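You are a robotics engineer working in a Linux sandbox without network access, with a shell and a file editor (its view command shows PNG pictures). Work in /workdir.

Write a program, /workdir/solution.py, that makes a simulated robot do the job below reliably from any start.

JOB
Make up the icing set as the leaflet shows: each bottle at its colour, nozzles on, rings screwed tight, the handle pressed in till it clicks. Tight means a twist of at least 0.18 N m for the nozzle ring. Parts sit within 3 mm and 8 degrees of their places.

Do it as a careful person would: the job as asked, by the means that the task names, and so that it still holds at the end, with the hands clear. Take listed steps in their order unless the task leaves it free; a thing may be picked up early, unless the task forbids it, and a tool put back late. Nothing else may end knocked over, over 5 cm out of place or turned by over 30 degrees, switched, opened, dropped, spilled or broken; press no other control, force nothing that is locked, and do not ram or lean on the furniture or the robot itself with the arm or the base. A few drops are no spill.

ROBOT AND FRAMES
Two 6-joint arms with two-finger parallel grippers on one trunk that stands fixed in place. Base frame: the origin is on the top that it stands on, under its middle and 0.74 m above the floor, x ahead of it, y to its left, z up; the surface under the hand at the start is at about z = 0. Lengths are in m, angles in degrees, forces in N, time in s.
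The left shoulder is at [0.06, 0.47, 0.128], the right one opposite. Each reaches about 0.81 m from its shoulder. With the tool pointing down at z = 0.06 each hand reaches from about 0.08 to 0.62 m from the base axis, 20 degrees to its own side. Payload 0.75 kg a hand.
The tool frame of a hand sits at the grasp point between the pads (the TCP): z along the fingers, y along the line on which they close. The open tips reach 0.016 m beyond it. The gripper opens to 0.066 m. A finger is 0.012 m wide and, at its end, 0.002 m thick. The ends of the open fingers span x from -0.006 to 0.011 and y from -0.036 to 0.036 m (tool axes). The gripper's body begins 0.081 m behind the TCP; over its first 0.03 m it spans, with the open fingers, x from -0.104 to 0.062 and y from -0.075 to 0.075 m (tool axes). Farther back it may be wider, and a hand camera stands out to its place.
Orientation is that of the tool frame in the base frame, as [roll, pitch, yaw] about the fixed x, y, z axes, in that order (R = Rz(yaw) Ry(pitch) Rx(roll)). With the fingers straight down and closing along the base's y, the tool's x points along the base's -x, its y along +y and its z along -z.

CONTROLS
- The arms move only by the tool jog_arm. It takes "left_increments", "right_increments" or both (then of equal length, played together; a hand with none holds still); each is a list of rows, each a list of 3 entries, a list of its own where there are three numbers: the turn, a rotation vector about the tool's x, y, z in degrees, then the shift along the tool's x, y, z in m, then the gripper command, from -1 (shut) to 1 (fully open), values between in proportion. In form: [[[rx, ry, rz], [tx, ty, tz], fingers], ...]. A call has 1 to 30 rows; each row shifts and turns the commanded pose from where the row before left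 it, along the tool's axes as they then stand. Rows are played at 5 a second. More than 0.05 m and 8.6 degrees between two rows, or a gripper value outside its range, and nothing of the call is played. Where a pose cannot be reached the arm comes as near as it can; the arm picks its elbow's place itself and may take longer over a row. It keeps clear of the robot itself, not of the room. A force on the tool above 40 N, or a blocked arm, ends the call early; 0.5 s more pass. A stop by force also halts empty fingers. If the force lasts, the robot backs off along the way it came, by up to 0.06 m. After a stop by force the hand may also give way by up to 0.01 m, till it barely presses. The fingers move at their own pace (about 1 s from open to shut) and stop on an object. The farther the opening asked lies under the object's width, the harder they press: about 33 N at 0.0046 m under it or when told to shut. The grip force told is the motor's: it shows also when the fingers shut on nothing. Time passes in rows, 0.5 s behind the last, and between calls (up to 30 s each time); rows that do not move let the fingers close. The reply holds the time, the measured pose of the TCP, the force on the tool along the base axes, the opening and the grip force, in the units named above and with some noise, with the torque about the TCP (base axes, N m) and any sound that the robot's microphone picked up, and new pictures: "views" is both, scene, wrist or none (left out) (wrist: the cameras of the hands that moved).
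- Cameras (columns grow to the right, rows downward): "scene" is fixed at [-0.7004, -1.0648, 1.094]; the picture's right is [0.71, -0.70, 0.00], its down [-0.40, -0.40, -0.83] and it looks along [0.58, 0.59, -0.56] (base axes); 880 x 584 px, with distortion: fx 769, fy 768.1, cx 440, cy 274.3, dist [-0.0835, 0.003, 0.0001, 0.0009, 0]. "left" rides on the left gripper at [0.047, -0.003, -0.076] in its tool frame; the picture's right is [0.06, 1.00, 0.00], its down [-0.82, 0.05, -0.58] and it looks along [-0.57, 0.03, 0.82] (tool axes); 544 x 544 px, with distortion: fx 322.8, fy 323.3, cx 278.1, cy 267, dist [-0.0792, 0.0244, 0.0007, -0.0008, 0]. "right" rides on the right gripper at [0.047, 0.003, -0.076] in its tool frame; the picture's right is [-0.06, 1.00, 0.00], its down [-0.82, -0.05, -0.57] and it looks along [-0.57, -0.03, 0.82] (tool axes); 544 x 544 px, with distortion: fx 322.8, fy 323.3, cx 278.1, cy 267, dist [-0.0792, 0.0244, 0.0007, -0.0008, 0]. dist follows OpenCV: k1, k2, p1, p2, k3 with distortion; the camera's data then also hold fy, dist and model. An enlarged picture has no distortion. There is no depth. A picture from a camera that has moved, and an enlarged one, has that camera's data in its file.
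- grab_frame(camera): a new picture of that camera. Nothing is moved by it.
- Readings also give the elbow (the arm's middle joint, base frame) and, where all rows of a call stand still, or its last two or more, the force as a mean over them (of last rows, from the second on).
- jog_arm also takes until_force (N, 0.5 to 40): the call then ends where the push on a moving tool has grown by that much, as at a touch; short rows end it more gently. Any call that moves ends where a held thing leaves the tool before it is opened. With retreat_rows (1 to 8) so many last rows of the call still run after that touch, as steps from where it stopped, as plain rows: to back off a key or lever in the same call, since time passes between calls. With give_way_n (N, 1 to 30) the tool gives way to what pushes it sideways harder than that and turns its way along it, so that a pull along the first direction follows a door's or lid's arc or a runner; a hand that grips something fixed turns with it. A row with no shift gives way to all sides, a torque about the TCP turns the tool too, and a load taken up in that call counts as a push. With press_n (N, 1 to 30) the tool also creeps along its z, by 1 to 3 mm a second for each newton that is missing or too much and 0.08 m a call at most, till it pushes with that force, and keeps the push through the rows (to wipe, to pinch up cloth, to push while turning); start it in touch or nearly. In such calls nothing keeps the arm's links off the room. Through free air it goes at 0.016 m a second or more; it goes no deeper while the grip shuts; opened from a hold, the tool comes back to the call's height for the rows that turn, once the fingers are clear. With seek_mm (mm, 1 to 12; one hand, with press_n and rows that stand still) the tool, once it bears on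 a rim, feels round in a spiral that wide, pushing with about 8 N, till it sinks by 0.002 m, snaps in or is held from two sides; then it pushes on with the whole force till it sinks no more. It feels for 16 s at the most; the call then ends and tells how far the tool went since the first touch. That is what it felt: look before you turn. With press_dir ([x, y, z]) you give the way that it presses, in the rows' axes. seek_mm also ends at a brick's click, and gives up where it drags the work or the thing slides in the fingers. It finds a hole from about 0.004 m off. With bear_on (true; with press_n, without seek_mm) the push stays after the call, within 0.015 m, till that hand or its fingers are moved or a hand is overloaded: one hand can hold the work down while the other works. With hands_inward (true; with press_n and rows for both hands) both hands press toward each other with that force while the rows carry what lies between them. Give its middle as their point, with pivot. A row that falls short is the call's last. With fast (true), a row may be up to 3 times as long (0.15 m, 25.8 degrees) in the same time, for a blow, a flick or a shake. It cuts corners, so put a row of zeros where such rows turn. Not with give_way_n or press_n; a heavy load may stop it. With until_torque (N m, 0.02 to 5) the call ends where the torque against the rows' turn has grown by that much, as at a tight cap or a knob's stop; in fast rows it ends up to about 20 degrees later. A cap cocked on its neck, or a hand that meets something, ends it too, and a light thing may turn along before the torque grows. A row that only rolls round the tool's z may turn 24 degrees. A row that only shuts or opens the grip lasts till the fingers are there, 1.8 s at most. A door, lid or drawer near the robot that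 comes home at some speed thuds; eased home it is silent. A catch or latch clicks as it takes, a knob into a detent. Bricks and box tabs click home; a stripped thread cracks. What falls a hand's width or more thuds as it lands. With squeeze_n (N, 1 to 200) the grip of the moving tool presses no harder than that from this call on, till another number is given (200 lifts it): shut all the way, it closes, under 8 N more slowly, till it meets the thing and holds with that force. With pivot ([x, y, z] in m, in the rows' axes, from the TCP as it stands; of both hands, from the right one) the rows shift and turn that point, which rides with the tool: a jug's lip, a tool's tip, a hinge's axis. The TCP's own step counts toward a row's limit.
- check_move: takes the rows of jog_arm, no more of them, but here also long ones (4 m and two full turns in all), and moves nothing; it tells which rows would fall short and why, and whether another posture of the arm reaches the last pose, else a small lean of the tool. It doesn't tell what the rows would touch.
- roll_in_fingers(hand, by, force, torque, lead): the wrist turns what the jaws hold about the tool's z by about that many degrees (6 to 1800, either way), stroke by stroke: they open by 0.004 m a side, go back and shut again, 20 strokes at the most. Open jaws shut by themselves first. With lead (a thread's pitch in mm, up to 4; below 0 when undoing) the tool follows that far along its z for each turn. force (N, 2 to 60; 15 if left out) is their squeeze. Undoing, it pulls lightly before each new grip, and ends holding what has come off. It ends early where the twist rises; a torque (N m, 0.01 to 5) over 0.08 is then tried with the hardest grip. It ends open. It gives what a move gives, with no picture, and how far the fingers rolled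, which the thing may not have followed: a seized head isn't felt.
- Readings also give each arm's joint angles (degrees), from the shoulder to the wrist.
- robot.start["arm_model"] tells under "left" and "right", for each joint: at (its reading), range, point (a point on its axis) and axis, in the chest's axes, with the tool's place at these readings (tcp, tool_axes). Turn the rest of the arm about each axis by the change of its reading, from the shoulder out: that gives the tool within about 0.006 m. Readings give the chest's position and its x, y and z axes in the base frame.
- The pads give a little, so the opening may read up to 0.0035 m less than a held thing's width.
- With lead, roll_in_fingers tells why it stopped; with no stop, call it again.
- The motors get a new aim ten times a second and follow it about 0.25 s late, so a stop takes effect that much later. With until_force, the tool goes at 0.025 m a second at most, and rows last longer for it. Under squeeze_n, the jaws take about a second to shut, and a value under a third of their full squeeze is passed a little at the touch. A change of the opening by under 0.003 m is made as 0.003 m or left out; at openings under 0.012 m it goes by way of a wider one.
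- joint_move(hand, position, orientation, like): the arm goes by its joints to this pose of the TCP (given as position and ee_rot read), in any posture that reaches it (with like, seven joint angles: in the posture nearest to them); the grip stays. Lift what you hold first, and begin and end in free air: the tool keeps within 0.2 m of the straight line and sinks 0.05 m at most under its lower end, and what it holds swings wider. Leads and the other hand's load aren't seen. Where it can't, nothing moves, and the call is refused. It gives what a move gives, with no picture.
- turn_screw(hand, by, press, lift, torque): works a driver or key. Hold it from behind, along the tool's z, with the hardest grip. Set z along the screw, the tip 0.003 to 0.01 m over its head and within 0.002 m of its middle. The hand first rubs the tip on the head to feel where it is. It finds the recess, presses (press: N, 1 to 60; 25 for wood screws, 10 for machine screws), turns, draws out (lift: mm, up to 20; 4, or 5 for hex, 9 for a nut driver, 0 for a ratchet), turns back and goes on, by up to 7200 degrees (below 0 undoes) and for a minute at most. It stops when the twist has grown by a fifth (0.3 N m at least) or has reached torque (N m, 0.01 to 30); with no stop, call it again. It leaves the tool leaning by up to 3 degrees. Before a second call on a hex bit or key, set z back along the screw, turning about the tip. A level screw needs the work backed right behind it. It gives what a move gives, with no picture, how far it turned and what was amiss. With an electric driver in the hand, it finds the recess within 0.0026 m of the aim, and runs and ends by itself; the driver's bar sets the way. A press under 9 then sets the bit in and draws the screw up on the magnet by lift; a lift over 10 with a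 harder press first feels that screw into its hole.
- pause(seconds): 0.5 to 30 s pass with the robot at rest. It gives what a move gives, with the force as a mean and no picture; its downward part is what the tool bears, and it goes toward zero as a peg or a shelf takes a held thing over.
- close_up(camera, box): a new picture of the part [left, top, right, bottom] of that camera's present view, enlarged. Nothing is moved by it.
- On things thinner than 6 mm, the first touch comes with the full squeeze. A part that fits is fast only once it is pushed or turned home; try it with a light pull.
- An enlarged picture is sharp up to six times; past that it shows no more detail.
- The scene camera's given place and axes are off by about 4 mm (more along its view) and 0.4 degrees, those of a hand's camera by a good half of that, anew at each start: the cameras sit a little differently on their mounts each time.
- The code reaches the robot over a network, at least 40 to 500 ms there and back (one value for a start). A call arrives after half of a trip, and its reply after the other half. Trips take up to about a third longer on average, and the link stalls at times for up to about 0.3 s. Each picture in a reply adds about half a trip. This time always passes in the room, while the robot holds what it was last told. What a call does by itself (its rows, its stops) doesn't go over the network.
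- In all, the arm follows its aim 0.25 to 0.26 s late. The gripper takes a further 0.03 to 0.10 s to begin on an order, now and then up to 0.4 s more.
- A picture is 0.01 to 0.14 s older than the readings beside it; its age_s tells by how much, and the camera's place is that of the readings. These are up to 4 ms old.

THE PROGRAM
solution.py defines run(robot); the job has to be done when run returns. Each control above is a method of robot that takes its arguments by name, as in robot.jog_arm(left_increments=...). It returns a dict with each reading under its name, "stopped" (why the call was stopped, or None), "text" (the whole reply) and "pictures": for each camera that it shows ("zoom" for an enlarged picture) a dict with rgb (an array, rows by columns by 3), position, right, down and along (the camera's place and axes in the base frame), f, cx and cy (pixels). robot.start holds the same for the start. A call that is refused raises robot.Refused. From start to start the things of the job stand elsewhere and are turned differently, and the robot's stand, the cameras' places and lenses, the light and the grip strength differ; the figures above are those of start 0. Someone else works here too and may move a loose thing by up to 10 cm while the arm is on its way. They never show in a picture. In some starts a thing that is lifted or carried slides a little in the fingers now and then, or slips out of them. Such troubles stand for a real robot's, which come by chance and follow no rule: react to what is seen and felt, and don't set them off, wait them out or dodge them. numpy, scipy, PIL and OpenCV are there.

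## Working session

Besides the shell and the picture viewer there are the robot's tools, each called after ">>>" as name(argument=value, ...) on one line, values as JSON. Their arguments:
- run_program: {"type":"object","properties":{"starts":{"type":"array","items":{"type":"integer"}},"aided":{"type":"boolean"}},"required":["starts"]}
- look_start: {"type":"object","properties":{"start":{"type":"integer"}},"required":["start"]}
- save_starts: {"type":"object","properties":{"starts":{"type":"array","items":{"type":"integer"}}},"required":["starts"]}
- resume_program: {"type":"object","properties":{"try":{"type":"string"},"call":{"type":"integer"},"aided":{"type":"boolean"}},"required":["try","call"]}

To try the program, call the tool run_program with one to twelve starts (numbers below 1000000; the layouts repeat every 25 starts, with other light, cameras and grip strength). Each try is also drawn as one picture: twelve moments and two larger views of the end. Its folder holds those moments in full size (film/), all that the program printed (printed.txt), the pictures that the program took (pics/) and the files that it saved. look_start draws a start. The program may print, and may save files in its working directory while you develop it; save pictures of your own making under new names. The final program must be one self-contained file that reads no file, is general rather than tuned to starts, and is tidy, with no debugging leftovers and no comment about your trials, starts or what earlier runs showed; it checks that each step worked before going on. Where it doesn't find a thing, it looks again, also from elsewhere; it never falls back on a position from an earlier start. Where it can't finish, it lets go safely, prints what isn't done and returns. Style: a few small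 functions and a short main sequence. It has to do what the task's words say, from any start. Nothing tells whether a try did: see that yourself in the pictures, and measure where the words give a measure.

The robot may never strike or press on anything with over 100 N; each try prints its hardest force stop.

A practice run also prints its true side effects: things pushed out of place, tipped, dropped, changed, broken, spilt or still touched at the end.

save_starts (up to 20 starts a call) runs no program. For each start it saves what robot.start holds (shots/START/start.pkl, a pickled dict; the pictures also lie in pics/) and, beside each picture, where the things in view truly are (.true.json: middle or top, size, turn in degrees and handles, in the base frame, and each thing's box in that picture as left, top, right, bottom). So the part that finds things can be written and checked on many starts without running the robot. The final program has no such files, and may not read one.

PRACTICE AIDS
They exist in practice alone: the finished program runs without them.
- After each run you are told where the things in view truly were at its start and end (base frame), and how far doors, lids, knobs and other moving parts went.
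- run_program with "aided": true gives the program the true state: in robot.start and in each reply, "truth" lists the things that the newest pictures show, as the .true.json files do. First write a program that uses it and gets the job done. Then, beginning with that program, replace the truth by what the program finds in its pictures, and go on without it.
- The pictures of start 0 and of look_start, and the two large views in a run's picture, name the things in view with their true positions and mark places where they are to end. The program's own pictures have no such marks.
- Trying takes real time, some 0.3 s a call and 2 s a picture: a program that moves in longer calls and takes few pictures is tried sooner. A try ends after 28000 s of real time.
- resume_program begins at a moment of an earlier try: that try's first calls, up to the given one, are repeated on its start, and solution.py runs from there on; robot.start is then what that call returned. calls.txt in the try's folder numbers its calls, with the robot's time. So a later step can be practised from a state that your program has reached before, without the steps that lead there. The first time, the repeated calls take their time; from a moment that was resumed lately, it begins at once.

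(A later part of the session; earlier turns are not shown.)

```bash
cd /workdir && cat src/d_arm.py src/e_finding.py
```

```text
# ---------------------------------------------------------------- arms

OPEN, EMPTY = 0.066, 0.005
FINGER = np.array([[8, -1.5, 17.5], [-7.5, -1.5, 17.5], [-17, -1.5, -60], [8, 5, 17.5], [20, 45, -40], [20, 45, -60]]) / 1000
STRETCH, MOST_WRIST = 0.596, 121
ERROR_SIZES = np.array([[0.8, 0.5, 0.5, 3, 3, 3],                      # joints
                        [0.005, 0.004, 0.004, 0.15, 0.15, 0.1],        # base
                        [0.002, 0.002, 0.003, 0.25, 0.25, 0.25]])      # camera


class Arm:
    """One arm. Poses given to it and read from it are true ones: its own errors are allowed for here."""

    def __init__(self, robot, side):
        self.robot, self.side, self.reply = robot, side, robot.start
        model = robot.start["arm_model"][side]
        joints = np.array([model["point"][1], model["point"][3], model["point"][5], model["tcp"]])
        self.shoulder = joints[0] + robot.start["chest position"]
        self.lengths = norm(np.diff(joints, axis=0), axis=1)
        self.sign = np.sign(self.shoulder[1])
        self.mount = inv(self.reading) @ camera_pose(robot.start["pictures"][side])
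        self.errors, self.rest = np.zeros((3, 6)), shift(0.28, 0.47 * self.sign, 0.3) @ downward(0)
        self.aim, self.goal, self.trim, self.opening = self.reading, self.reading, np.zeros(6), OPEN
        self.part, self.held, self.heard, self.tried_leans = None, None, "", []
        self.anchor()

    @property
    def reading(self):
        roll, pitch, yaw = self.reply[self.side + "_ee_rot"]
        return shift(*self.reply[self.side + "_position"]) @ turn(z=yaw) @ turn(y=pitch) @ turn(x=roll)

    @property
    def pose(self):
        return self.corrected(self.reading, self.errors)

    @property
    def width(self):
        return self.reply[self.side + "_width"]

    def links(self, joints):
        """The poses of elbow, wrist and tool."""
        elbow = shift(*self.shoulder) @ turn(z=joints[0]) @ turn(y=joints[1]) @ shift(z=self.lengths[0])
        wrist = elbow @ turn(y=joints[2]) @ shift(z=self.lengths[1]) @ turn(z=joints[3])
        return elbow, wrist, wrist @ turn(y=joints[4]) @ turn(z=joints[5]) @ shift(z=self.lengths[2])

    def to_wrist(self, pose):
        return pose[:3, 3] - self.lengths[2] * pose[:3, 2] - self.shoulder

    def joints(self, pose):
        wrist, (upper, fore, _) = self.to_wrist(pose), self.lengths
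        bend = np.arccos(np.clip((wrist @ wrist - upper ** 2 - fore ** 2) / (2 * upper * fore), -1, 1))
        pitch = bearing([wrist[2], norm(wrist[:2])]) - bearing([upper + fore * np.cos(bend), fore * np.sin(bend)])
        hand = inv(turn(z=bearing(wrist)) @ turn(y=pitch + np.degrees(bend))) @ pose
        return np.array([bearing(wrist), pitch, np.degrees(bend), bearing(hand[:2, 2]),
                         bearing([hand[2, 2], norm(hand[:2, 2])]), bearing([-hand[2, 0], hand[2, 1]])])

    def corrected(self, pose, errors):
        """The pose with these errors added: the offsets of the joints and of the arm's base."""
        joints = self.joints(pose)
        base = nudged(shift(*self.shoulder), errors[1]) @ shift(*-self.shoulder)
        return base @ self.links(joints + errors[0])[2] @ inv(self.links(joints)[2]) @ pose

    def reading_for(self, pose):
        reading = self.corrected(pose, -self.errors)
        return nudged(reading, gap(self.corrected(reading, self.errors), pose))

    def camera(self, reading, errors):
        return self.corrected(reading, errors) @ self.mount @ step(errors[2])

    def outboard(self, pose):
        """How far elbow, wrist or tool stick out to the side, where there may be a wall."""
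        return max(abs(link[1, 3]) for link in self.links(self.joints(pose))) - abs(self.shoulder[1])

    def reaches(self, pose):
        reading = self.reading_for(pose)
        _, pitch, bend, roll, wrist, spin = self.joints(reading)
        return (norm(self.to_wrist(reading)) < STRETCH and pitch < 78 and bend < 158 and abs(roll) < 110
                and 15 < wrist < MOST_WRIST and abs(spin) < 168 and self.outboard(reading) < 0.13)

    def within_reach(self, pose, pivot=None):
        """The pose, tipped about the pivot toward the shoulder as far as is needed to reach it."""
        pivot = pose[:3, 3] if pivot is None else pivot
        tip = shift(*pivot) @ turn(*unit(np.cross(pivot - self.shoulder, [0, 0, 1]))) @ shift(*-pivot)
        for _ in range(80):
            reading = self.reading_for(pose)
            if norm(self.to_wrist(reading)) < STRETCH and self.joints(reading)[4] < MOST_WRIST:
                break
            pose = tip @ pose
        return pose

    def line(self, start, end, pace):
        """Poses along a straight line, turning the way that the joints allow."""
        first, last = self.joints(start), self.joints(end)
        count = int(max(norm(end[:3, 3] - start[:3, 3]) / pace, abs(last - first).max() / 7)) + 1
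        poses = []
        for share in np.arange(1, count) / count:
            pose = self.links(first + (last - first) * share)[2]
            pose[:3, 3] = start[:3, 3] + (end[:3, 3] - start[:3, 3]) * share
            poses.append(self.within_reach(pose))
        return poses + [end]

    def lead(self, last, joints):
        """How far the command has to run ahead of the soft joints, against weight and friction, to take them on from last."""
        elbow, wrist, tool = (norm(link[:2, 3] - self.shoulder[:2]) for link in self.links(joints))
        hand = 0.8 * wrist + 0.2 * tool
        sag = np.array([0, 2.2 * hand, 1.5 * (hand - np.sign(joints[1]) * elbow), 0, 0, 0])
        return (0.65 * sag + [0.06, 0, 0.1, 0.12, 0.18, 0.12]) * np.clip((joints - last) / 0.05, -1, 1) - sag

    def row(self, start, end):
        return [turn_of(inv(start) @ end).tolist(), (inv(start) @ end)[:3, 3].tolist(), 2 * self.opening / OPEN - 1]

    def aims(self, poses):
        """The commands that take the tool through these poses, from the present one on."""
        aims, path = [self.aim], [self.joints(self.reading)] * 4 + [self.joints(self.reading_for(pose)) for pose in poses]
        for last, joints in zip(path, path[4:]):
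            whole = gap(aims[-1], nudged(self.links(joints + self.lead(last, joints))[2], self.trim))
            count = int(max(norm(whole[:3]) / 0.045, norm(whole[3:]) / 8.4)) + 1
            aims += [nudged(aims[-1], whole * (i + 1) / count) for i in range(count)]
        return aims

    def allows(self, poses, margin=0.0):
        """Whether the robot would take the tool through these poses and round the last, once the other arm has made way."""
        aims = self.aims(poses)
        aims = aims[:1] + aims[:0:-(len(aims) // 26 + 1)][::-1] + [shift(*corner) @ aims[-1] for corner in np.multiply(QUADRANTS, margin)]
        text = self.robot.check_move(**{self.side + "_increments": list(map(self.row, aims, aims[1:]))})["text"]
        return max(map(self.outboard, aims[1:])) < 0.145 and ("short" not in text or "other arm" in text)

    def play(self, poses, opening=None, **options):
        """Take the tool through these poses, and then the fingers to the opening."""
        aims = self.aims(poses)
        rows = list(map(self.row, aims, aims[1:]))
        self.aim, self.goal, self.opening = aims[-1], poses[-1], self.opening if opening is None else opening
        rows.append([[0, 0, 0], [0, 0, 0], 2 * self.opening / OPEN - 1])
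        for first in range(0, len(rows), 30):
            self.reply = self.robot.jog_arm(**{self.side + "_increments": rows[first:first + 30]}, **options)
            self.heard += str(self.reply.get("heard", ""))
            if said(self.reply).count('|'): note("SAID", said(self.reply))
            if self.reply["stopped"] or "out of reach" in self.reply["text"]:
                self.aim, self.goal, self.trim = self.reading, self.pose, np.zeros(6)
                raise Stopped(self.reply["stopped"] or f"the {self.side} arm fell short")

    def anchor(self):
        """Give the command as an absolute pose, since rows only add to it and a stop changes it."""
        angles = Rotation.from_matrix(self.aim[:3, :3]).as_euler("xyz", degrees=True)
        with suppress(self.robot.Refused):
            self.reply = self.robot.joint_move(hand=self.side, position=self.aim[:3, 3].tolist(), orientation=angles.tolist(),
                                               like=self.reply[self.side + "_joint angles"])

    def move(self, target, pace=0.035):
        self.play(self.line(self.goal, target, pace))

    def rise(self, height):
        self.goal = shift(z=max(self.pose[2, 3] - self.goal[2, 3], 0)) @ self.goal
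        self.move(self.within_reach(shift(z=height) @ self.goal), 0.015)

    def settle(self, target, point=(0, 0, 0), by_way_of=0.008):
        """Come down to the target, trimming away what the soft joints leave short at that point of the tool."""
        for height in (by_way_of, 0, 0, 0, 0):
            self.trim += gap(self.pose, self.goal) * [0.8, 0.8, 0.6, 0.6, 0.6, 0.6]
            self.move(self.within_reach(shift(z=height) @ target, apply(shift(z=height) @ target, point)), 0.01)
            miss = norm((apply(self.goal, point) - apply(self.pose, point)) * [1, 1, 0.45])
            note("   settle", height, (apply(self.goal, point) - apply(self.pose, point)) * 1000, gap(self.pose, self.goal)[3:])
            if miss < 0.001 and not height:
                break
            if miss > 0.0065 + height:
                raise Trouble(f"something is in the {self.side} hand's way")

    def grip(self, opening, **options):
        self.play([self.pose], min(opening, OPEN), **options)

    def twist(self):
        """The torque with which the wrist turns the tool clockwise."""
        replies = [self.reply, self.robot.pause(seconds=0.5)]
        return -np.mean([reply[self.side + "_torque"] for reply in replies], 0) @ self.reading[:3, 2]

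    def look(self):
        picture = self.robot.grab_frame(camera=self.side)["pictures"][self.side]
        view = View(picture, np.eye(4))
        view.arm, view.reading = self, camera_pose(picture) @ inv(self.mount)
        view.pose = self.camera(view.reading, self.errors)
        for sign in (1, -1):
            finger = (FINGER + [0, self.width / 2, 0]) * [1, sign, 1]
            view.blot(view.free, apply(self.corrected(view.reading, self.errors), finger))
        return view

    def vantage(self, point, heading, lean, distance):
        """A pose from which the hand's camera sees the point clear of the fingers."""
        pose = shift(*point) @ downward(heading, lean) @ shift(*np.array([0.26, 0, -0.97]) * distance - self.mount[:3, 3])
        return self.within_reach(pose, np.array(point))


# ---------------------------------------------------------------- finding things

CELL = 0.0025
TABLE = np.mgrid[-0.05:0.7:CELL, -0.65:0.65:CELL]
ANYHOW = np.array([0.02, 0.02, 0.02, 4, 4, 4])
RESTING = np.array([0.01, 0.01, 0.0007, 0.3, 0.3, 5])


def tag_guesses(view):
    """Poses of the caddy that would explain two small patches of colour in the picture."""
    patches = []
    for colour in COLOURS:
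        _, _, sizes, middles = cv2.connectedComponentsWithStats((view.cues[colour] > 127) * view.free)
        for area, ray in zip(sizes[1:, 4], view.rays(middles)[1:]):
            distance = (TAGS[0, 2] - view.pose[2, 3]) / ray[2]
            size = area * distance ** 2 * (ray @ view.pose[:3, 2]) ** 3 / -ray[2] / view.focal.prod()
            if 0 < distance < 0.6 and 3e-4 < size < 7e-4:
                patches.append(view.pose[:3, 3] + distance * ray)
    return [shift(*one) @ turn(z=bearing(other - one) - bearing(tag - TAGS[0])) @ shift(*-TAGS[0])
            for one in patches for other in patches for tag in TAGS[1:]
            if abs(norm(other - one) / norm(tag - TAGS[0]) - 1) < 0.12]


def find_caddy(views, seated):
    """The caddy's pose in the latest picture that shows it well."""
    for view in reversed(views):
        for guess in tag_guesses(view):
            others = [Thing(seat.shape, guess @ seat.place) for seat in seated]
            pose, quality = fit([view], CADDY, guess, ANYHOW, others, reach=16)
            if quality > 0.85 and len(view.outline(CADDY, pose, others)[0]) > 150:
                return shift(*pose[:2, 3]) @ turn(z=bearing(pose[:, 0]))
    raise Trouble("the caddy is not to be seen")


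def calibrate(arms, views, guess):
    """Work out the arms' errors, and the caddy's pose, from how the caddy shows in the pictures."""
    sightings = []
    for view in views:
        pose = view.search(CADDY, [guess @ turn(z=by) for by in range(-9, 10, 3)], 56)
        pose, quality = fit([view], CADDY, pose, ANYHOW, reach=16)
        points, pixels, _ = view.outline(CADDY, pose)
        if quality > 0.92 and len(points) > 150:
            sightings.append((view, points[::len(points) // 12], pixels[::len(points) // 12]))

    def unpack(values):
        return (nudged(guess, [values[0] / 10, values[1] / 10, 0, 0, 0, 30 * values[2]]),
                dict(zip(arms, values[3:].reshape(2, 3, 6) * ERROR_SIZES)))

    def misses(values):
        caddy, errors = unpack(values)
        return np.concatenate([3 * (view.project(apply(caddy, points), view.arm.camera(view.reading, errors[view.arm]))
                                    - pixels).ravel() for view, points, pixels in sightings] + [values])

    answer = least_squares(misses, np.zeros(39), xtol=1e-4, ftol=1e-4)
    note("calibration", len(sightings), answer.fun.std())
    if answer.fun.std() > 1.5 or any(sum(view.arm is arm for view, _, _ in sightings) < 5 for arm in arms):
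        raise Trouble("the pictures of the caddy do not agree")
    caddy, errors = unpack(answer.x)
    for arm in arms:
        arm.errors = errors[arm]
    return caddy


def evidence(views, cue, level, known):
    """A map of the table: how well the pictures agree that the cue shows at that level."""
    points, votes, weights = np.dstack([*TABLE, np.full(TABLE.shape[1:], level)]), 0, 0.05
    for view in views:
        pixels = view.project(points)
        weight = sample(view.without(known), pixels) * unit(view.pose[:3, 3] - points)[..., 2] ** 6
        votes, weights = votes + weight * sample(view.cues[cue], pixels), weights + weight
    return np.float32(votes / weights / 255)


def clearest(views, shape, pose, known):
    """The views that show most of the shape, and from above."""
    return sorted(views, key=lambda view: len(view.outline(shape, pose, known)[0])
                  * unit(apply(pose, shape.middle) - view.pose[:3, 3])[2] ** 3)[:3]


def find_leaflet(views, known):
    """The leaflet's foot is a pale edge with bare table before it and at both its ends."""
    pale = evidence(views, "plain", 0.003, known) - evidence(views, "wood", 0.003, known)
    foot = np.zeros((185, 185), np.float32)
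    foot[85:100] = -1
    foot[92:100, 8:-8] = 1
    turns = range(-40, 41, 2)
    scores = np.array([cv2.filter2D(pale, -1, cv2.warpAffine(foot, cv2.getRotationMatrix2D((92, 92), by, 1), foot.shape))
                       for by in turns])
    index, row, column = np.unravel_index(scores.argmax(), scores.shape)
    guess = shift(*TABLE[:, row, column]) @ turn(z=turns[index]) @ shift(LEAFLET.corners[:, 0].max())
    return fit(views, LEAFLET, guess, RESTING, known)


def spots(votes, radius):
    """The places on the map where a circle of that radius stands out from all round it, and by how much."""
    inner, outer = (np.uint8(abs(norm(np.mgrid[-24:25, -24:25], axis=0) - r) < 0.5) for r in (radius, 2.5 * radius))
    votes = cv2.filter2D(votes, -1, inner / inner.sum()) - cv2.dilate(blur(votes, radius / 2), outer)
    peaks = (votes == cv2.dilate(votes, np.ones((13, 13)))) & (votes > 0.15)
    return sorted(zip(votes[peaks], *TABLE[:, peaks]), reverse=True)[:10]


def likely(chart, shape, poses):
    """The poses in which the map shows the cue all along the shape's axis."""
    axis = np.outer(np.linspace(0.2, 1.8, 9), shape.middle)
    votes = np.array([sample(chart, (apply(pose, axis)[:, :2] - TABLE[:, 0, 0])[:, ::-1] / CELL).mean() for pose in poses])
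    return np.array(poses)[votes > votes.max() - 0.2]


def match(views, shape, poses, known, slack=RESTING):
    """The best fit near any of the poses, and its quality."""
    groups = [poses[first:first + 15] for first in range(0, len(poses), 15)]
    guesses = [clearest(views, shape, group[len(group) // 2], known)[0].search(shape, group, 2 * round(400 * shape.size), known)
               for group in groups]
    return max((fit(clearest(views, shape, guess, known), shape, guess, slack, known, reach=4) for guess in guesses),
               key=lambda found: found[1])


def on_table(views, shape, colour, known):
    """Candidates for things of this shape on the table: (votes of the map, pose, quality)."""
    candidates = []
    for rest in shape.rests:
        chart = evidence(views, colour or shape.cue, rest.level, known)
        for votes, *place in spots(chart, shape.size / CELL):
            poses = likely(chart, shape, [resting(rest, place, by) for by in rest.turns])
            candidates.append((min(votes, 0.45), *match(views, shape, poses, known)))
    return candidates


def on_caddy(views, seats, places, known):
    """Candidates askew on these seats or fallen on these places. No cue helps there, so each gets a few votes."""
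    shape = seats[0].shape
    found = [match(views, shape, seat.perches(), known, ANYHOW) for seat in seats]
    found += [match(views, shape, [resting(rest, place, by) for by in rest.turns[::2]], known)
              for rest, place in product(shape.rests, places)]
    return [(0.22, pose, quality) for pose, quality in found]


def sift(candidates, shape, colour, known):
    """The candidates that are good enough and in nothing else's place, the best first."""
    found = []
    for votes, pose, quality in sorted(candidates, key=lambda candidate: -candidate[0] - candidate[2]):
        thing = Thing(shape, pose, colour)
        thing.score = "%.2f+%.2f" % (quality, votes)
        core = 0.8 * apply(pose, shape.corners) + 0.2 * thing.middle
        if (quality > max(0.45, 0.72 - votes) and all(other.distance(core) > 0 for other in known)
                and all(norm(other.middle - thing.middle) > 1.2 * shape.radius for other in found)):
            found.append(thing)
    if candidates: note("find", shape.name, *[t.score for t in found[:6]])
    return found
```

```bash
cd /workdir && cat src/f_planning.py src/g_bench.py
```

```text
# ---------------------------------------------------------------- choosing grasps and paths

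def loft(front, back, spacing):
    """Points on a body that runs between two rectangles (z, x from, x to, y from, y to), in millimetres."""
    points = []
    for z, x0, x1, y0, y1 in np.linspace(front, back, (front[0] - back[0]) // spacing + 2):
        xs, ys = (np.linspace(a, b, int((b - a) / spacing) + 2) for a, b in ((x0, x1), (y0, y1)))
        points += [(x, y, z) for x in xs for y in ys if z == front[0] or x in (x0, x1) or y in (y0, y1)]
    return np.array(points) / 1000


FINGER_BODY = np.r_[loft((16, -6, 7, 0, 2), (-48, -27, 27, 0, 26), 8), loft((-48, -27, 27, 0, 26), (-73, -22, 22, 0, 26), 14)]
HAND_BODY = np.r_[loft((-70, -25, 25, -80, 80), (-106, -33, 33, -80, 80), 15),
                  loft((-68, 38, 66, -14, 14), (-98, 38, 66, -14, 14), 11),
                  loft((-92, -112, -60, -30, 30), (-145, -112, -30, -30, 30), 18),
                  loft((-106, -40, 35, -35, 35), (-235, -50, 50, -50, 50), 25)]
LEANS = sorted(range(-170, 181, 10), key=abs)
END_ON = range(-50, 0, 10)                                             # leans at which the camera looks along a held part
LANES = (1, 0.18, 0.11, 0.04)
AMPLE, PLAY, STROKE_STEP = 0.012, 0.012, 4


def room(pose, opening, things, load=np.zeros((0, 3))):
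    """How much room a hand and its load have in that pose."""
    finger = FINGER_BODY + [0, opening / 2, 0]
    points = apply(pose, np.r_[finger, finger * [1, -1, 1], HAND_BODY, load])
    return min([points[:, 2].min() + 0.006] + [thing.distance(points) for thing in things])


def hold_for(grip, lean):
    """The tool's pose in the frame of a part that it holds."""
    return shift(z=grip.height) @ downward(0, lean) @ shift(z=-grip.depth)


def best_spin(arm, grip, pose, hold, things):
    """Of the turns about its axis that leave a part alike, the one that gives the hand most room: (room, turn)."""
    best = -1, np.eye(4)
    for by in range(0, 360, grip.every):
        tool = pose @ turn(z=by) @ hold
        merit = AMPLE if abs(tool[2, 1]) < 0.14 and tool[2, 2] < -0.25 else -1
        strain = 1e-5 * abs(arm.joints(tool)[5]) + 0.02 * max(norm(arm.to_wrist(tool)) - 0.56, 0)
        for rise in (0, 0.05, 0.025, 0.09):
            if merit - strain > best[0]:
                above = shift(z=rise) @ tool
                above = arm.within_reach(above) if rise > 0.05 else above
                merit = min(merit, room(above, grip.width + PLAY, things) if arm.reaches(above) else -1)
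        if merit - strain > best[0]:
            best = merit - strain, turn(z=by)
    return best


Plan = namedtuple("Plan", "merit part grip arm lean hold")


def plan_move(arms, part, grip, goal, things):
    """The arm and the hold with which the part can best be taken to the goal."""
    best = Plan(-1, part, grip, None, None, None)
    for lean, arm in product(LEANS, arms):
        cost = (5e-5 * abs(lean) + 0.4 * grip.height ** 2 * (lean in END_ON)
                + 0.002 * (norm(goal[:3, 3] - arm.shoulder) + arm.tried_leans.count(lean)))
        hold, merit, needed = hold_for(grip, lean), AMPLE, max(best.merit + cost, -0.001)
        for pose in (goal, part.pose):
            if merit > needed:
                there, spin = best_spin(arm, grip, pose, hold, things)
                merit = min(merit, there)
        if merit > needed and any(arm.allows(route(arm, part.pose @ spin @ hold, 0.2, lane), 0.005) for lane in LANES):
            best = Plan(merit - cost, part, grip, arm, lean, spin @ hold)
    return best


def plan_stroke(arms, ring, things):
    """The arm that can turn the ring farthest in one stroke, and the tool's poses on it in the ring's frame."""
    strokes = []
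    for lean, arm in product((0, 4, 10, 20, 30), sorted(arms, key=lambda arm: norm(arm.shoulder - ring.middle))):
        holds = [shift(z=0.003) @ turn(z=-by) @ hold_for(RING.grip, lean) for by in range(0, 720, STROKE_STEP)]
        for free, run in groupby(holds, lambda hold: arm.reaches(ring.pose @ hold) and room(ring.pose @ hold, OPEN, things) > 0.006):
            strokes.append((arm, list(run) * int(free)))
        if max(len(holds) for _, holds in strokes) * STROKE_STEP > 140:
            break
    return max(strokes, key=lambda stroke: len(stroke[1]))


def route(arm, target, height, lane):
    """Poses up to the height, across the table within a lane along its middle, and down to the target."""
    up, over = (arm.within_reach(shift(np.clip(pose[0, 3], 0.28 - lane, 0.28 + lane) - pose[0, 3], 0,
                                       max(height - pose[2, 3], 0)) @ pose) for pose in (arm.goal, target))
    corners = [arm.goal, up, over, target]
    return [pose for start, end in zip(corners, corners[1:]) for pose in arm.line(start, end, 0.03)]


def travel(arm, target, things):
    """Go to the target, as low as will keep the hand and what it holds clear of the things."""
    load = apply(arm.held, arm.part.shape.corners[::4]) if arm.part else np.zeros((0, 3))
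    enough = min(0.025, *(room(pose, max(arm.opening, arm.width), things, load) - 0.002 for pose in (arm.goal, target)))
    best = -1, None
    arm.anchor()
    for height, lane in product(np.arange(0.07 if arm.part else 0.13, 0.35, 0.03), LANES):
        poses = route(arm, target, height, lane)
        least = min(room(pose, max(arm.opening, arm.width), things, load) for pose in poses)
        if least > best[0] and arm.allows(poses):
            best = least, poses
        if best[0] >= enough:
            break
    note("  travel", best[0], enough, height, lane)
    if best[1] is None:
        raise Trouble(f"the {arm.side} arm finds no way")
    arm.trim = np.zeros(6)
    arm.play(best[1])


# ---------------------------------------------------------------- what is on the table

TABLE_VIEWS = ((0.47, 0.16, 0, 0), (0.27, 0.12, -20, -12), (0.1, 0.14, -90, -5), (0.14, 0.3, -130, -12),
               (0.27, 0.42, 0, -12), (0.45, 0.44, 0, -5))
CADDY_VIEWS = ((0, 20, 0.33), (70, 5, 0.3), (130, -20, 0.28), (0, -10, 0.28), (-60, 10, 0.3), (-120, -25, 0.29))
STOCK = [(BOTTLE, colour) for colour in COLOURS] + [(shape, None) for shape in (RING, HANDLE, BLOCK, NOZZLE)]
IN_SEAT = np.array([0.001, 0.001, 0.002, 2, 2, 2])


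class Seat(Thing):
    """A part as it is to sit in the made-up set, with its place in the caddy's frame."""

    def __init__(self, shape, below):
        super().__init__(shape)
        self.place, self.tried, self.filled, self.fast = below @ shift(z=shape.seat), False, False, False

    @property
    def done(self):
        return self.fast if self.shape in (RING, HANDLE) else self.filled

    def agrees(self, pose):
        off = gap(self.pose, pose)
        return norm(off[:2]) < 0.005 and off[2] < 0.004 and angle(pose[:3, 2], self.pose[:3, 2]) < 7

    def perches(self):
        """Poses in which the part may be caught askew on the seat."""
        return [shift(z=self.shape.entry * share) @ self.pose @ turn(z=by) @ turn(y=tilt) @ turn(z=-by)
                for share, tilt, by in product((0.3, 1), (8, 22), range(0, 360, 24))]


class Bench:
    """The arms, and what is known of the caddy, its seats and the loose things."""

    def __init__(self, robot):
        self.robot, self.arms = robot, [Arm(robot, side) for side in ("left", "right")]
        self.body = [Thing(TRUNK, np.eye(4)), Thing(POLE, shift(0.012, 0, 0.06) @ turn(y=-19))]
        for x, y, _ in (arm.shoulder for arm in self.arms):
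            self.body += [Thing(FOOT, shift(x, y)), Thing(HEEL, shift(x - 0.13, y))]
        self.caddy, self.loose = Thing(CADDY), []
        self.seats = [Seat(*pair) for pair in product((BOTTLE, NOZZLE, RING), POCKETS)] + [Seat(HANDLE, np.eye(4))]

    def seated(self):
        return [seat for seat in self.seats if seat.filled]

    def things(self, *but):
        things = [self.caddy, *self.body, *self.loose, *self.seated()]
        return [thing for thing in things if thing not in but and thing.pose is not None]

    def parts_for(self, seat):
        return [thing for thing in self.loose if str(thing) == str(seat)]

    def due(self):
        """The unfinished seats of the kind whose turn it is."""
        left = [seat for seat in self.seats if not seat.done]
        return [seat for seat in left if seat.shape is left[0].shape]

    def nearer_arm(self, point):
        return min(self.arms, key=lambda arm: norm(arm.shoulder - point))

    def stretch(self, seat):
        """How far the seat is from the arm on whose side its parts are."""
        return norm(seat.middle - self.nearer_arm(sum(part.middle for part in self.parts_for(seat))).shoulder)

    def clicked(self):
        return any(sound in arm.heard for arm in self.arms for sound in ("snap", "click"))

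    def place_caddy(self, pose):
        self.caddy.pose = pose
        for seat in self.seats:
            seat.pose = pose @ seat.place

    def move_seat(self, seat, by):
        seat.pose = shift(*by) @ seat.pose
        seat.place = inv(self.caddy.pose) @ seat.pose

    def check_caddy(self, view):
        """Bring the caddy's pose up to date, if enough of it shows in the picture."""
        others = self.things(self.caddy) + [Thing(view.arm.part.shape, view.arm.pose @ view.arm.held)]
        pose, quality = fit([view], CADDY, self.caddy.pose, RESTING / 5, others)
        shows = len(view.outline(CADDY, pose, others)[0]) > 30
        note(" caddy", quality, len(view.outline(CADDY, pose, others)[0]), gap(self.caddy.pose, pose) * MM)
        if shows and quality < 0.5:
            raise Trouble("the caddy has been moved")
        self.place_caddy(pose if shows else self.caddy.pose)

    def make_way(self, worker=None):
        """Send all arms but the worker to rest."""
        for arm in self.arms:
            if arm is not worker and not np.allclose(arm.goal, arm.rest):
                travel(arm, arm.rest, self.things())

    def draw_near(self, arm, seat, aside=0):
        """Bring the hand's camera close to the seat."""
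        self.make_way(arm)
        travel(arm, arm.vantage(seat.middle, bearing(seat.middle - arm.shoulder) + aside, 0, 0.21), self.things())

    def close_looks(self, seat):
        arm = self.nearer_arm(seat.middle)
        for aside in (0, 80 * arm.sign):
            self.draw_near(arm, seat, aside)
            yield arm.look()

    def shows(self, seat, views):
        """Whether the pictures show a part sitting right in the seat."""
        others = [self.caddy] + [other for other in self.seated() if other is not seat]
        pose, quality = fit(clearest(views, seat.shape, seat.pose, others), seat.shape, seat.pose, IN_SEAT, others, reach=4)
        note("  seat", seat, quality, gap(seat.pose, pose) * MM, len(views))
        return quality > 0.5 and seat.agrees(pose)

    def tour(self, stops):
        """Each arm in turn takes pictures from its stops and goes back to rest."""
        views = []
        for arm in self.arms:
            for stop in stops(arm):
                with suppress(Stopped):
                    arm.move(arm.vantage(*stop))
                views.append(arm.look())
            arm.anchor()
            arm.move(arm.rest)
        return views

    def table_tour(self, attempt):
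        aside = 0.03 * np.sin(2.4 * attempt)
        return self.tour(lambda arm: [([x, (y + aside) * arm.sign, 0], (heading + 600 * aside) * arm.sign, lean, 0.38)
                                      for x, y, heading, lean in TABLE_VIEWS])

    def caddy_tour(self, pose, stops):
        middle = apply(pose, CADDY.middle)
        return self.tour(lambda arm: [(middle, bearing(middle - arm.shoulder) + heading * arm.sign, lean, distance)
                                      for heading, lean, distance in stops])

    def survey(self, attempt):
        """Look over the whole table, at each attempt from other places."""
        self.arms[1].move(self.arms[1].rest)
        views = self.table_tour(attempt)
        if self.caddy.pose is None:
            views += self.get_bearings(views)
        else:
            views += self.caddy_tour(self.caddy.pose, CADDY_VIEWS[::3 if attempt < 2 else 1])
            self.review_caddy(views)
        self.take_stock(views)

    def get_bearings(self, views):
        """Find the caddy, calibrate the arms on it and read its colour tags. Gives the further pictures taken."""
        guess = find_caddy(views, [])
        more = self.caddy_tour(guess, CADDY_VIEWS)
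        self.place_caddy(calibrate(self.arms, views + more, guess))
        for view in views + more:
            view.pose = view.arm.camera(view.reading, view.arm.errors)
        tags = apply(self.caddy.pose, TAGS)
        votes = [np.mean([sample(view.cues[colour] * view.free, view.project(tags)) for view in more], 0) for colour in COLOURS]
        for colour, pocket in zip(COLOURS, linear_sum_assignment(votes, maximize=True)[1]):
            self.seats[pocket].colour = colour
        return more

    def review_caddy(self, views):
        """See where the caddy stands now, and whether the parts that could come off it are there."""
        seated = self.seated()
        pose, quality = fit(clearest(views, CADDY, self.caddy.pose, seated), CADDY, self.caddy.pose, RESTING, seated)
        note("SURVEY caddy", quality, gap(self.caddy.pose, pose) * MM)
        if quality < 0.6:
            pose = find_caddy(views, seated)
            pose = pose @ turn(z=180 * (pose[:, 0] @ self.caddy.pose[:, 0] < 0))
        self.place_caddy(pose)
        for index, seat in reversed(list(enumerate(self.seats))):
            if seat.tried and not seat.fast and not any(above.filled for above in self.seats[index + 4:12:4]):
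                seat.filled = self.shows(seat, views) or any(self.shows(seat, [view]) for view in self.close_looks(seat))

    def bare_top(self):
        """Points on the caddy where a fallen part may have come to lie."""
        grid = np.mgrid[-0.088:0.09:0.008, -0.088:0.09:0.008, 0.04:0.041].reshape(3, -1).T
        points = apply(self.caddy.pose, grid[norm(grid[:, None] - TAGS, axis=2).min(1) > 0.03])
        return [point for point in points if all(seat.distance(point[None]) > 0.006 for seat in self.seated())]

    def take_stock(self, views):
        """Find the loose things. A kind of part that has gone astray is looked for on the caddy as well."""
        self.loose = []
        self.loose.append(Thing(LEAFLET, find_leaflet(views, self.things())[0]))
        for shape, colour in STOCK:
            seats = [seat for seat in self.seats if (seat.shape, seat.colour) == (shape, colour) and not seat.filled]
            known, astray = self.things(), [seat for seat in seats if seat.tried]
            candidates = on_table(views, shape, colour, known) if seats or shape is BLOCK else []
            candidates += on_caddy(views, astray, self.bare_top(), known) if astray else []
            self.loose += sift(candidates, shape, colour, known)[:len(seats) or 1]
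        for handle in self.parts_for(self.seats[-1]):
            if handle.pose[2, 2] > 0.9 and handle.pose[2, 3] < 0.02:
                self.loose = [thing for thing in self.loose if thing.shape is not BLOCK]
                poses = [shift(*handle.pose[:2, 3]) @ turn(z=by) for by in SQUARELY]
                self.loose.append(Thing(BLOCK, match(views, BLOCK, poses, self.things())[0]))
        note("STOCK", [(str(t), (t.middle * 1000).round().tolist(), round(angle(t.pose[:3, 2], np.array([0, 0, 1])))) for t in self.loose])
```

```bash
cd /workdir && cat src/h_handling.py; cat dev/rec.py dev/ed.py
```

```text
# ---------------------------------------------------------------- taking and placing

IN_FINGERS = np.array([0.0007, 0.0005, 0.0007, 0.3, 1, 0.3])


def measure(bench, arm, part, slack):
    """Look at a part that is under the hand and give its pose."""
    view, others = arm.look(), bench.things(part)
    pose, quality = max((fit([view], part.shape, guess, slack, others)
                         for guess in (part.pose, view.search(part.shape, [part.pose], 16, others))), key=lambda found: found[1])
    note(" measure", part, quality, gap(part.pose, pose) * MM, truth_near(Thing(part.shape, pose)))
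    if quality < 0.53:
        raise Trouble(f"the {part} is not where it should be")
    return pose


def look_in_hand(bench, arm):
    """Measure how the part sits in the fingers, where it may have slid or swung. Gives the picture."""
    if arm.width < EMPTY:
        raise Trouble(f"the {arm.part} has slipped out of the fingers")
    view, shape, pads = arm.look(), arm.part.shape, arm.pose @ shift(z=arm.part.shape.grip.depth)
    was, others = arm.pose @ arm.held, bench.things()
    pose, quality = fit([view], shape, was, IN_FINGERS, others, pads)
    for swings, enough in (([0], 0.85), (range(-48, 49, 4), 0.45)):
        if quality < enough:
            guesses = [shift(z=-slide) @ pads @ turn(y=swing) @ inv(pads) @ was
                       for slide, swing in product(np.arange(-0.006, shape.radius, 0.002), swings)]
            slid, better = fit([view], shape, view.search(shape, guesses, 4), IN_FINGERS, others, pads)
            if better > quality + 0.15:
                pose, quality = slid, better
    note(" in hand", quality, gap(arm.held, inv(arm.pose) @ pose) * MM, arm.width * 1000, truth_near(Thing(shape, pose)))
    if quality < 0.4:
        raise Trouble(f"the {arm.part} sits askew in the fingers")
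    arm.held = inv(arm.pose) @ pose
    return view


def hover(bench, arm, part, hold):
    """Bring the open hand over the part."""
    tool, top = part.pose @ hold, apply(part.pose, part.shape.corners)[:, 2].max()
    bench.make_way(arm)
    arm.opening = min(part.shape.grip.width + 0.03, OPEN)
    travel(arm, arm.within_reach(shift(z=top + 0.035 - tool[2, 3]) @ tool), bench.things())


def close_on(arm, part, grip):
    arm.grip(0, squeeze_n=grip.force)
    note(" width", arm.width * 1000, arm.reply[arm.side + "_gripper_force"])
    if not -0.005 < arm.width - grip.width < 0.002:
        raise Trouble(f"the fingers missed the {part}")


def take(bench, plan):
    _, part, grip, arm, lean, hold = plan
    note("TAKE", part, arm.side, lean, plan.merit)
    arm.tried_leans.append(lean)
    hover(bench, arm, part, hold)
    part.pose = measure(bench, arm, part, RESTING)
    arm.opening = grip.width + PLAY
    arm.settle(part.pose @ hold, by_way_of=0.02)
    close_on(arm, part, grip)
    bench.loose.remove(part)
    arm.part, arm.held = part, inv(arm.pose) @ part.pose
    arm.held[1, 3] -= apply(arm.held, [0, 0, grip.height])[1]
    arm.rise(0.05)
    look_in_hand(bench, arm)


def carry(bench, arm, goal, height):
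    """Bring the held part over the goal. Gives the turn about its axis with which it best goes there."""
    others = bench.things(arm.part)
    merit, spin = best_spin(arm, arm.part.shape.grip, goal, inv(arm.held), others)
    note(" carry", merit)
    if merit < -0.003:
        raise Trouble(f"the {arm.part} cannot be put there as it is held")
    travel(arm, arm.within_reach(shift(z=height) @ goal @ spin @ inv(arm.held)), others)
    return spin


def lower(bench, arm, goal):
    """Lower the held part step by step till it bears on something. Gives how far above the goal it then is."""
    tool = goal @ inv(arm.held)
    start = arm.goal[2, 3] - tool[2, 3]
    for height in (*np.linspace(start, -0.002, int(start / 0.011) + 2)[1:], -0.005):
        arm.move(shift(z=height) @ tool, 0.004)
        note(" lower", height * 1000, gap(arm.pose, arm.goal) * MM, arm.reply[arm.side + "_wrist_force"])
        if arm.pose[2, 3] < tool[2, 3] + 0.0005 or arm.pose[2, 3] > arm.goal[2, 3] + 0.006:
            break
    look_in_hand(bench, arm)
    return (arm.pose @ arm.held)[2, 3] - goal[2, 3]


def insert(bench, arm, seat):
    """Put the held part into its seat on the caddy."""
    entry = seat.shape.entry
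    spin = carry(bench, arm, seat.pose, entry + 0.03)
    for _ in range(3):
        bench.check_caddy(look_in_hand(bench, arm))
        for by_way_of in (0.008, 0):
            arm.settle(shift(z=entry + 0.005) @ seat.pose @ spin @ inv(arm.held), arm.held[:3, 3], by_way_of)
            look_in_hand(bench, arm)
            if norm(gap(arm.pose @ arm.held, seat.pose)[:2]) < 0.0015:
                break
        if lower(bench, arm, seat.pose @ spin) < 0.6 * entry:
            return
        arm.rise(0.025)
    raise Trouble(f"the {seat} does not go into its seat")


def let_go(arm):
    arm.part = None
    arm.grip(arm.width + 0.002 + PLAY)
    arm.rise(0.075)


def spare_places(bench, part):
    """Poses in which the part could rest on free spots of the table, the upright ones and the middle ones first."""
    spots = sorted(product((0.28, 0.36, 0.2, 0.44), np.arange(-0.5, 0.51, 0.05)), key=lambda spot: abs(spot[1] - part.middle[1] / 2))
    around = np.vstack([circle(radius, 10)[:, :3] for radius in np.linspace(0, 1000 * part.shape.radius + 25, 6)])
    spots = [spot for spot in spots if all(thing.distance(around + [*spot, 0]) > 0.015 for thing in bench.things(part))]
    return [resting(rest, spot, by) for rest in part.shape.rests[part.shape is HANDLE:] for spot in spots[::len(spots) // 9 + 1]
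            for by in range(0, 360 if rest.tilt else 90, 45)]


def set_down(bench, arm, goal):
    """Put the held part on the table."""
    note("SET DOWN", goal[:3, 3] * 1000, goal[2, 2])
    goal = goal @ carry(bench, arm, goal, 0.05)
    with suppress(Trouble):
        look_in_hand(bench, arm)
    arm.settle(shift(z=0.006) @ goal @ inv(arm.held))
    lower(bench, arm, goal)


def plan_detour(bench, seat):
    """A free spot for a part, if possible one from which it can go to the seat, and the plan to get it there."""
    for direct, part in product((True, False), bench.parts_for(seat)):
        shape, others = part.shape, bench.things(part)
        grips = [grip for grip in [shape.grip] + shape.spare_grips if plan_move(bench.arms, part, grip, part.pose, others).arm]
        for grip, spot in product(grips, spare_places(bench, part)):
            plan = plan_move(bench.arms, part, grip, spot, others)
            if plan.arm and (not direct or plan_move(bench.arms, Thing(shape, spot), shape.grip, seat.pose, others).arm):
                return spot, plan
    raise Trouble(f"there is no way to take the {seat}")


def rearrange(bench, spot, plan):
    take(bench, plan)
    set_down(bench, plan.arm, spot)
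    let_go(plan.arm)
    plan.part.pose = spot
    bench.loose.append(plan.part)


def fill(bench, seat):
    """Bring a part to the seat, by way of free spots if it has to be held afresh."""
    for _ in range(4):
        plan = max((plan_move(bench.arms, part, part.shape.grip, seat.pose, bench.things(part)) for part in bench.parts_for(seat)),
                   key=lambda plan: plan.merit, default=None)
        if plan is None:
            raise Trouble(f"a {seat} is not to be seen")
        if plan.arm:
            take(bench, plan)
            seat.tried = True
            insert(bench, plan.arm, seat)
            seat.filled, plan.arm.tried_leans = True, []
            let_go(plan.arm)
            return check_seat(bench, plan.arm, seat)
        rearrange(bench, *plan_detour(bench, seat))
    raise Trouble(f"there is no way to bring the {seat} to its seat")


def check_seat(bench, arm, seat):
    """See that the part sits in its seat, and note how far off the middle."""
    if arm.pose[2, 2] > -0.72:
        bench.draw_near(arm, seat)
    pose = measure(bench, arm, seat, IN_SEAT)
    if not seat.agrees(pose):
        raise Trouble(f"the {seat} does not sit right")
    bench.move_seat(seat, gap(seat.pose, pose)[:2])


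# ---------------------------------------------------------------- making fast

TWIST, PITCH, THREAD = 0.29, 0.0025, 0.0075


def nip_up(arm, ring):
    """Turn the ring on in small steps. Tells whether it takes the full twist, which allows for the wrist's own friction."""
    with suppress(Stopped):
        for _ in range(12 if arm.width > EMPTY else 0):
            twist = arm.twist()
            note(" twist", twist, gap(arm.pose, arm.goal) * MM, arm.width * 1000)
            if twist > TWIST:
                return True
            arm.move(ring.pose @ turn(z=-2) @ inv(ring.pose) @ arm.goal)
    return False


def wind(arm, ring, span):
    """Turn the ring by so many degrees, or till it resists. Tells whether it has come tight."""
    hold = inv(ring.pose) @ arm.goal
    with suppress(Stopped):
        arm.play([ring.pose @ shift(z=-PITCH * by / 360) @ turn(z=-by) @ hold for by in range(STROKE_STEP, span, STROKE_STEP)],
                 until_torque=0.1)
        note(" free", arm.twist(), gap(arm.pose, arm.goal) * MM, arm.width * 1000)
        return False
    return nip_up(arm, ring)


def screw_tight(bench, ring):
    """Turn the ring down stroke by stroke till it has taken the full twist in two grips running."""
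    arm, holds = plan_stroke(bench.arms, ring, [thing for thing in bench.things() if norm((thing.middle - ring.middle)[:2]) > 0.02])
    if len(holds) < 10:
        raise Trouble("there is no room to turn a ring")
    note("SCREW", arm.side, len(holds) * STROKE_STEP, angle(holds[0][:3, 2], np.array([0, 0, -1])))
    hover(bench, arm, ring, holds[0])
    tight = False
    for _ in range(500 // len(holds) + 3):
        bench.move_seat(ring, gap(ring.pose, measure(bench, arm, ring, IN_SEAT))[:3])
        stroke = [ring.pose @ hold for hold in holds]
        arm.settle(stroke[0], by_way_of=0.004)
        close_on(arm, ring, RING.grip._replace(force=200))
        was_tight, tight = tight, nip_up(arm, ring) if tight else wind(arm, ring, STROKE_STEP * (len(holds) - 4))
        arm.goal = arm.pose
        arm.grip(0.052)
        if was_tight and tight:
            break
        done = np.argmin([norm(gap(arm.goal, pose)[3:]) for pose in stroke])
        note(" turned", done * STROKE_STEP)
        arm.play([shift(z=arm.goal[2, 3] - pose[2, 3]) @ pose for pose in stroke[done::-2] + stroke[:1]])
    else:
        raise Trouble("a ring does not come tight")
    arm.rise(0.05)
    height = measure(bench, arm, ring, IN_SEAT)[2, 3] - bench.caddy.pose[2, 3]
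    note("ring at", height * 1000)
    if height > POCKETS[0][2, 3] + RING.seat - THREAD / 2:
        raise Trouble("a ring has jammed on its thread")


def press_home(bench, handle):
    """Push on the handle's knob with shut fingers till it clicks."""
    arm, top = bench.nearer_arm(handle.middle), shift(*2 * HANDLE.middle)
    hold = top @ turn(*-turn_of(handle.pose)) @ downward(bearing(handle.middle - arm.shoulder)) @ shift(z=-0.021)
    hover(bench, arm, handle, hold)
    check_seat(bench, arm, handle)
    arm.grip(0, squeeze_n=200)
    arm.settle(arm.within_reach(handle.pose @ hold, (handle.pose @ top)[:3, 3]), (0, 0, 0.016))
    above = arm.goal
    with suppress(Stopped):
        for depth in np.arange(0.008, 0.09, 0.004):
            if bench.clicked():
                break
            arm.trim += gap(arm.pose, arm.goal) * [0.8, 0.8, 0, 0.6, 0.6, 0.6]
            arm.move(shift(z=-depth) @ above)
            note(" press", gap(arm.pose, arm.goal) * MM, arm.trim * MM, arm.reply[arm.side + "_wrist_force"])
    arm.trim = np.zeros(6)
    arm.move(arm.within_reach(shift(z=0.04) @ above), 0.015)
    arm.grip(OPEN)
    check_seat(bench, arm, handle)
    if not bench.clicked():
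        raise Trouble("the handle does not click")


# ---------------------------------------------------------------- the job

FASTEN = {RING: screw_tight, HANDLE: press_home}


def do_stage(bench, seats):
    """Fill these seats, the hardest to reach first. Then make the parts fast or, if they stay loose, look them over."""
    for seat in sorted(seats, key=bench.stretch, reverse=True):
        if not seat.filled:
            save_state(bench, "")
            fill(bench, seat)
    if seats[0].shape in FASTEN:
        for seat in seats:
            save_state(bench, "")
            FASTEN[seat.shape](bench, seat)
            seat.fast = True
    else:
        bench.make_way()
        bench.review_caddy(bench.caddy_tour(bench.caddy.pose, CADDY_VIEWS[::3]))


def put_away(bench, arm):
    """Put the held part on the first free spot that takes it."""
    for goal in spare_places(bench, arm.part):
        merit, spin = best_spin(arm, arm.part.shape.grip, goal, inv(arm.held), bench.things())
        if arm.width > EMPTY and merit > 0.002 and arm.allows(route(arm, goal @ spin @ inv(arm.held), 0.2, 1)):
            with suppress(Trouble):
                arm.rise(0.04)
                return set_down(bench, arm, goal)


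def get_clear(bench):
    """Put down whatever is still held, and take the hands away."""
    for arm in bench.arms:
        with suppress(Trouble, bench.robot.Refused):
            if arm.part:
                put_away(bench, arm)
            if not np.allclose(arm.goal, arm.rest):
                let_go(arm)
        arm.opening = OPEN
    with suppress(Trouble, bench.robot.Refused):
        bench.make_way()


def run(robot):
    bench = start_bench(robot)
    for attempt in range(10):
        try:
            if attempt or not OFFSET: bench.survey(attempt)
            while bench.due():
                do_stage(bench, bench.due())
            return bench.make_way()
        except (Trouble, robot.Refused) as trouble:
            note("TROUBLE", trouble); print(len(_R.log) - 1, trouble)
            get_clear(bench)
    print("Not in place or not fast:", ", ".join(str(seat) for seat in bench.seats if not seat.done))




# ======== dev recorder
import pickle, time as _time, traceback
class _Rec:
    def __init__(s, robot):
        s._r = robot; s.start = robot.start; s.Refused = robot.Refused; s.log = [('start', {}, s._strip(robot.start))]
    def _strip(s, r):
        jpg = lambda rgb: cv2.imencode('.jpg', rgb, [cv2.IMWRITE_JPEG_QUALITY, 96, cv2.IMWRITE_JPEG_SAMPLING_FACTOR, cv2.IMWRITE_JPEG_SAMPLING_FACTOR_444])[1]
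        for c, p in r.get('pictures', {}).items(): _IMG[len(vars(s).get('log', [])), c] = jpg(p['rgb'])
        return {k: ({c: {a: b for a, b in p.items() if a != 'rgb'} for c, p in v.items()} if k == 'pictures' else v) for k, v in r.items()}
    def __getattr__(s, name):
        def call(**kw):
            try: r = getattr(s._r, name)(**kw)
            except s.Refused as e:
                s.log.append((name, kw, str(e))); raise
            s.log.append((name, kw, s._strip(r))); return r
        return call
_run = run
_NOTES = []; _IMG = {}
def note(*a):
    np.set_printoptions(precision=1, suppress=True, linewidth=200)
    _NOTES.append(f"[{len(_R.log)-1+OFFSET}] " + " ".join(f"{x:.3g}" if isinstance(x, float) else str(x) for x in a))
def run(robot):
    global _R
    _R = _Rec(robot); t = _time.time()
    try: _run(_R)
    finally:
        pickle.dump(_R.log, open('log.pkl', 'wb')); open('notes.txt', 'w').write("\n".join(_NOTES) + "\n")
        for i in range(0, len(_IMG), 150): pickle.dump(dict(list(_IMG.items())[i:i + 150]), open(f'img{i}.pkl', 'wb'))
        print('real', round(_time.time() - t), 'cpu', round(_time.process_time()))
MM = np.array([1000, 1000, 1000, 1, 1, 1]); SQUEEZE = 20
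class _P(pickle.Pickler):
    def persistent_id(s, o):
        if isinstance(o, Shape): return [k for k, v in globals().items() if v is o][0]
        if o is _R: return '_R'
        if isinstance(o, type) and o.__name__ in ('Bench', 'Arm', 'Thing', 'Plan', 'Seat'): return o.__name__
class _U(pickle.Unpickler):
    def persistent_load(s, k): return globals()[k]
def save_state(b, name):
    _R.pause(seconds=.5); _P(open(f'state{len(_R.log)-1+OFFSET}.pkl', 'wb')).dump(b); note('STATE', name, 'cpu', round(_time.process_time()), 'sim', _R.log[-1][2]['time_s'] // 1)
def start_bench(robot):
    if OFFSET: return _U(open(f'/workdir/runs/{RESUME}/state{OFFSET}.pkl', 'rb')).load()
    return Bench(robot)
def true_of(word):
    for _, _, r in reversed(_R.log):
        if isinstance(r, dict) and r.get('truth'): return [(t['centre'], t['yaw'], t['tilt'], t['foot_top_z']) for t in r['truth'] if word in t['name'] and t['centre'][2] > .03]
def said(r):
    return ' | '.join(l for l in r['text'].split('\n') if not l.startswith(('left', 'right', 'chest')))[:700]
def replay(b, run, n):
    for name, kw, r in pickle.load(open(f'/workdir/runs/{run}/log.pkl', 'rb'))[1:n + 1]:
        for a in b.arms:
            for t, d, g in kw.get(a.side + '_increments', []): a.aim = a.aim @ shift(*d) @ turn(*t); a.opening = (g + 1) / 2 * OPEN
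    for a in b.arms: a.goal = a.pose; a.trim = gap(a.reading_for(a.goal), a.aim)
def truth_near(part):
    r = _R.log[-1][2]; word = {'bottle': 'bottle', 'nozzle': 'star', 'ring': 'ring', 'handle': 'caddy handle'}[part.shape.name]
    T = [t for t in r.get('truth', []) if word in t['name']]
    if not T: return ''
    t = min(T, key=lambda t: norm(t['centre'] - part.middle))
    return 'true-est %s tilt %s/%.0f yaw %s z %s' % ((t['centre'] - part.middle) * 1000, t['tilt'], angle(part.pose[:3, 2], np.array([0, 0, 1])), t['yaw'], t['centre'][2])
def sub(f,a,b):
    import glob
    f=glob.glob(f'/workdir/src/{f}_*.py')[0]; s=open(f).read(); assert s.count(a)==1,(f,s.count(a),a); open(f,'w').write(s.replace(a,b))
def fun(f,name,new):
    "replace a whole def (top level or method)"
    import glob,re
    f=glob.glob(f'/workdir/src/{f}_*.py')[0]; s=open(f).read()
    m=re.search(r'^( *)def '+name+r'\(.*?\n(?=\n+(?:\1|)[^\s]|\n*\Z)',s,re.S|re.M); assert m,name
    open(f,'w').write(s[:m.start()]+new.lstrip('\n')+s[m.end():])
```

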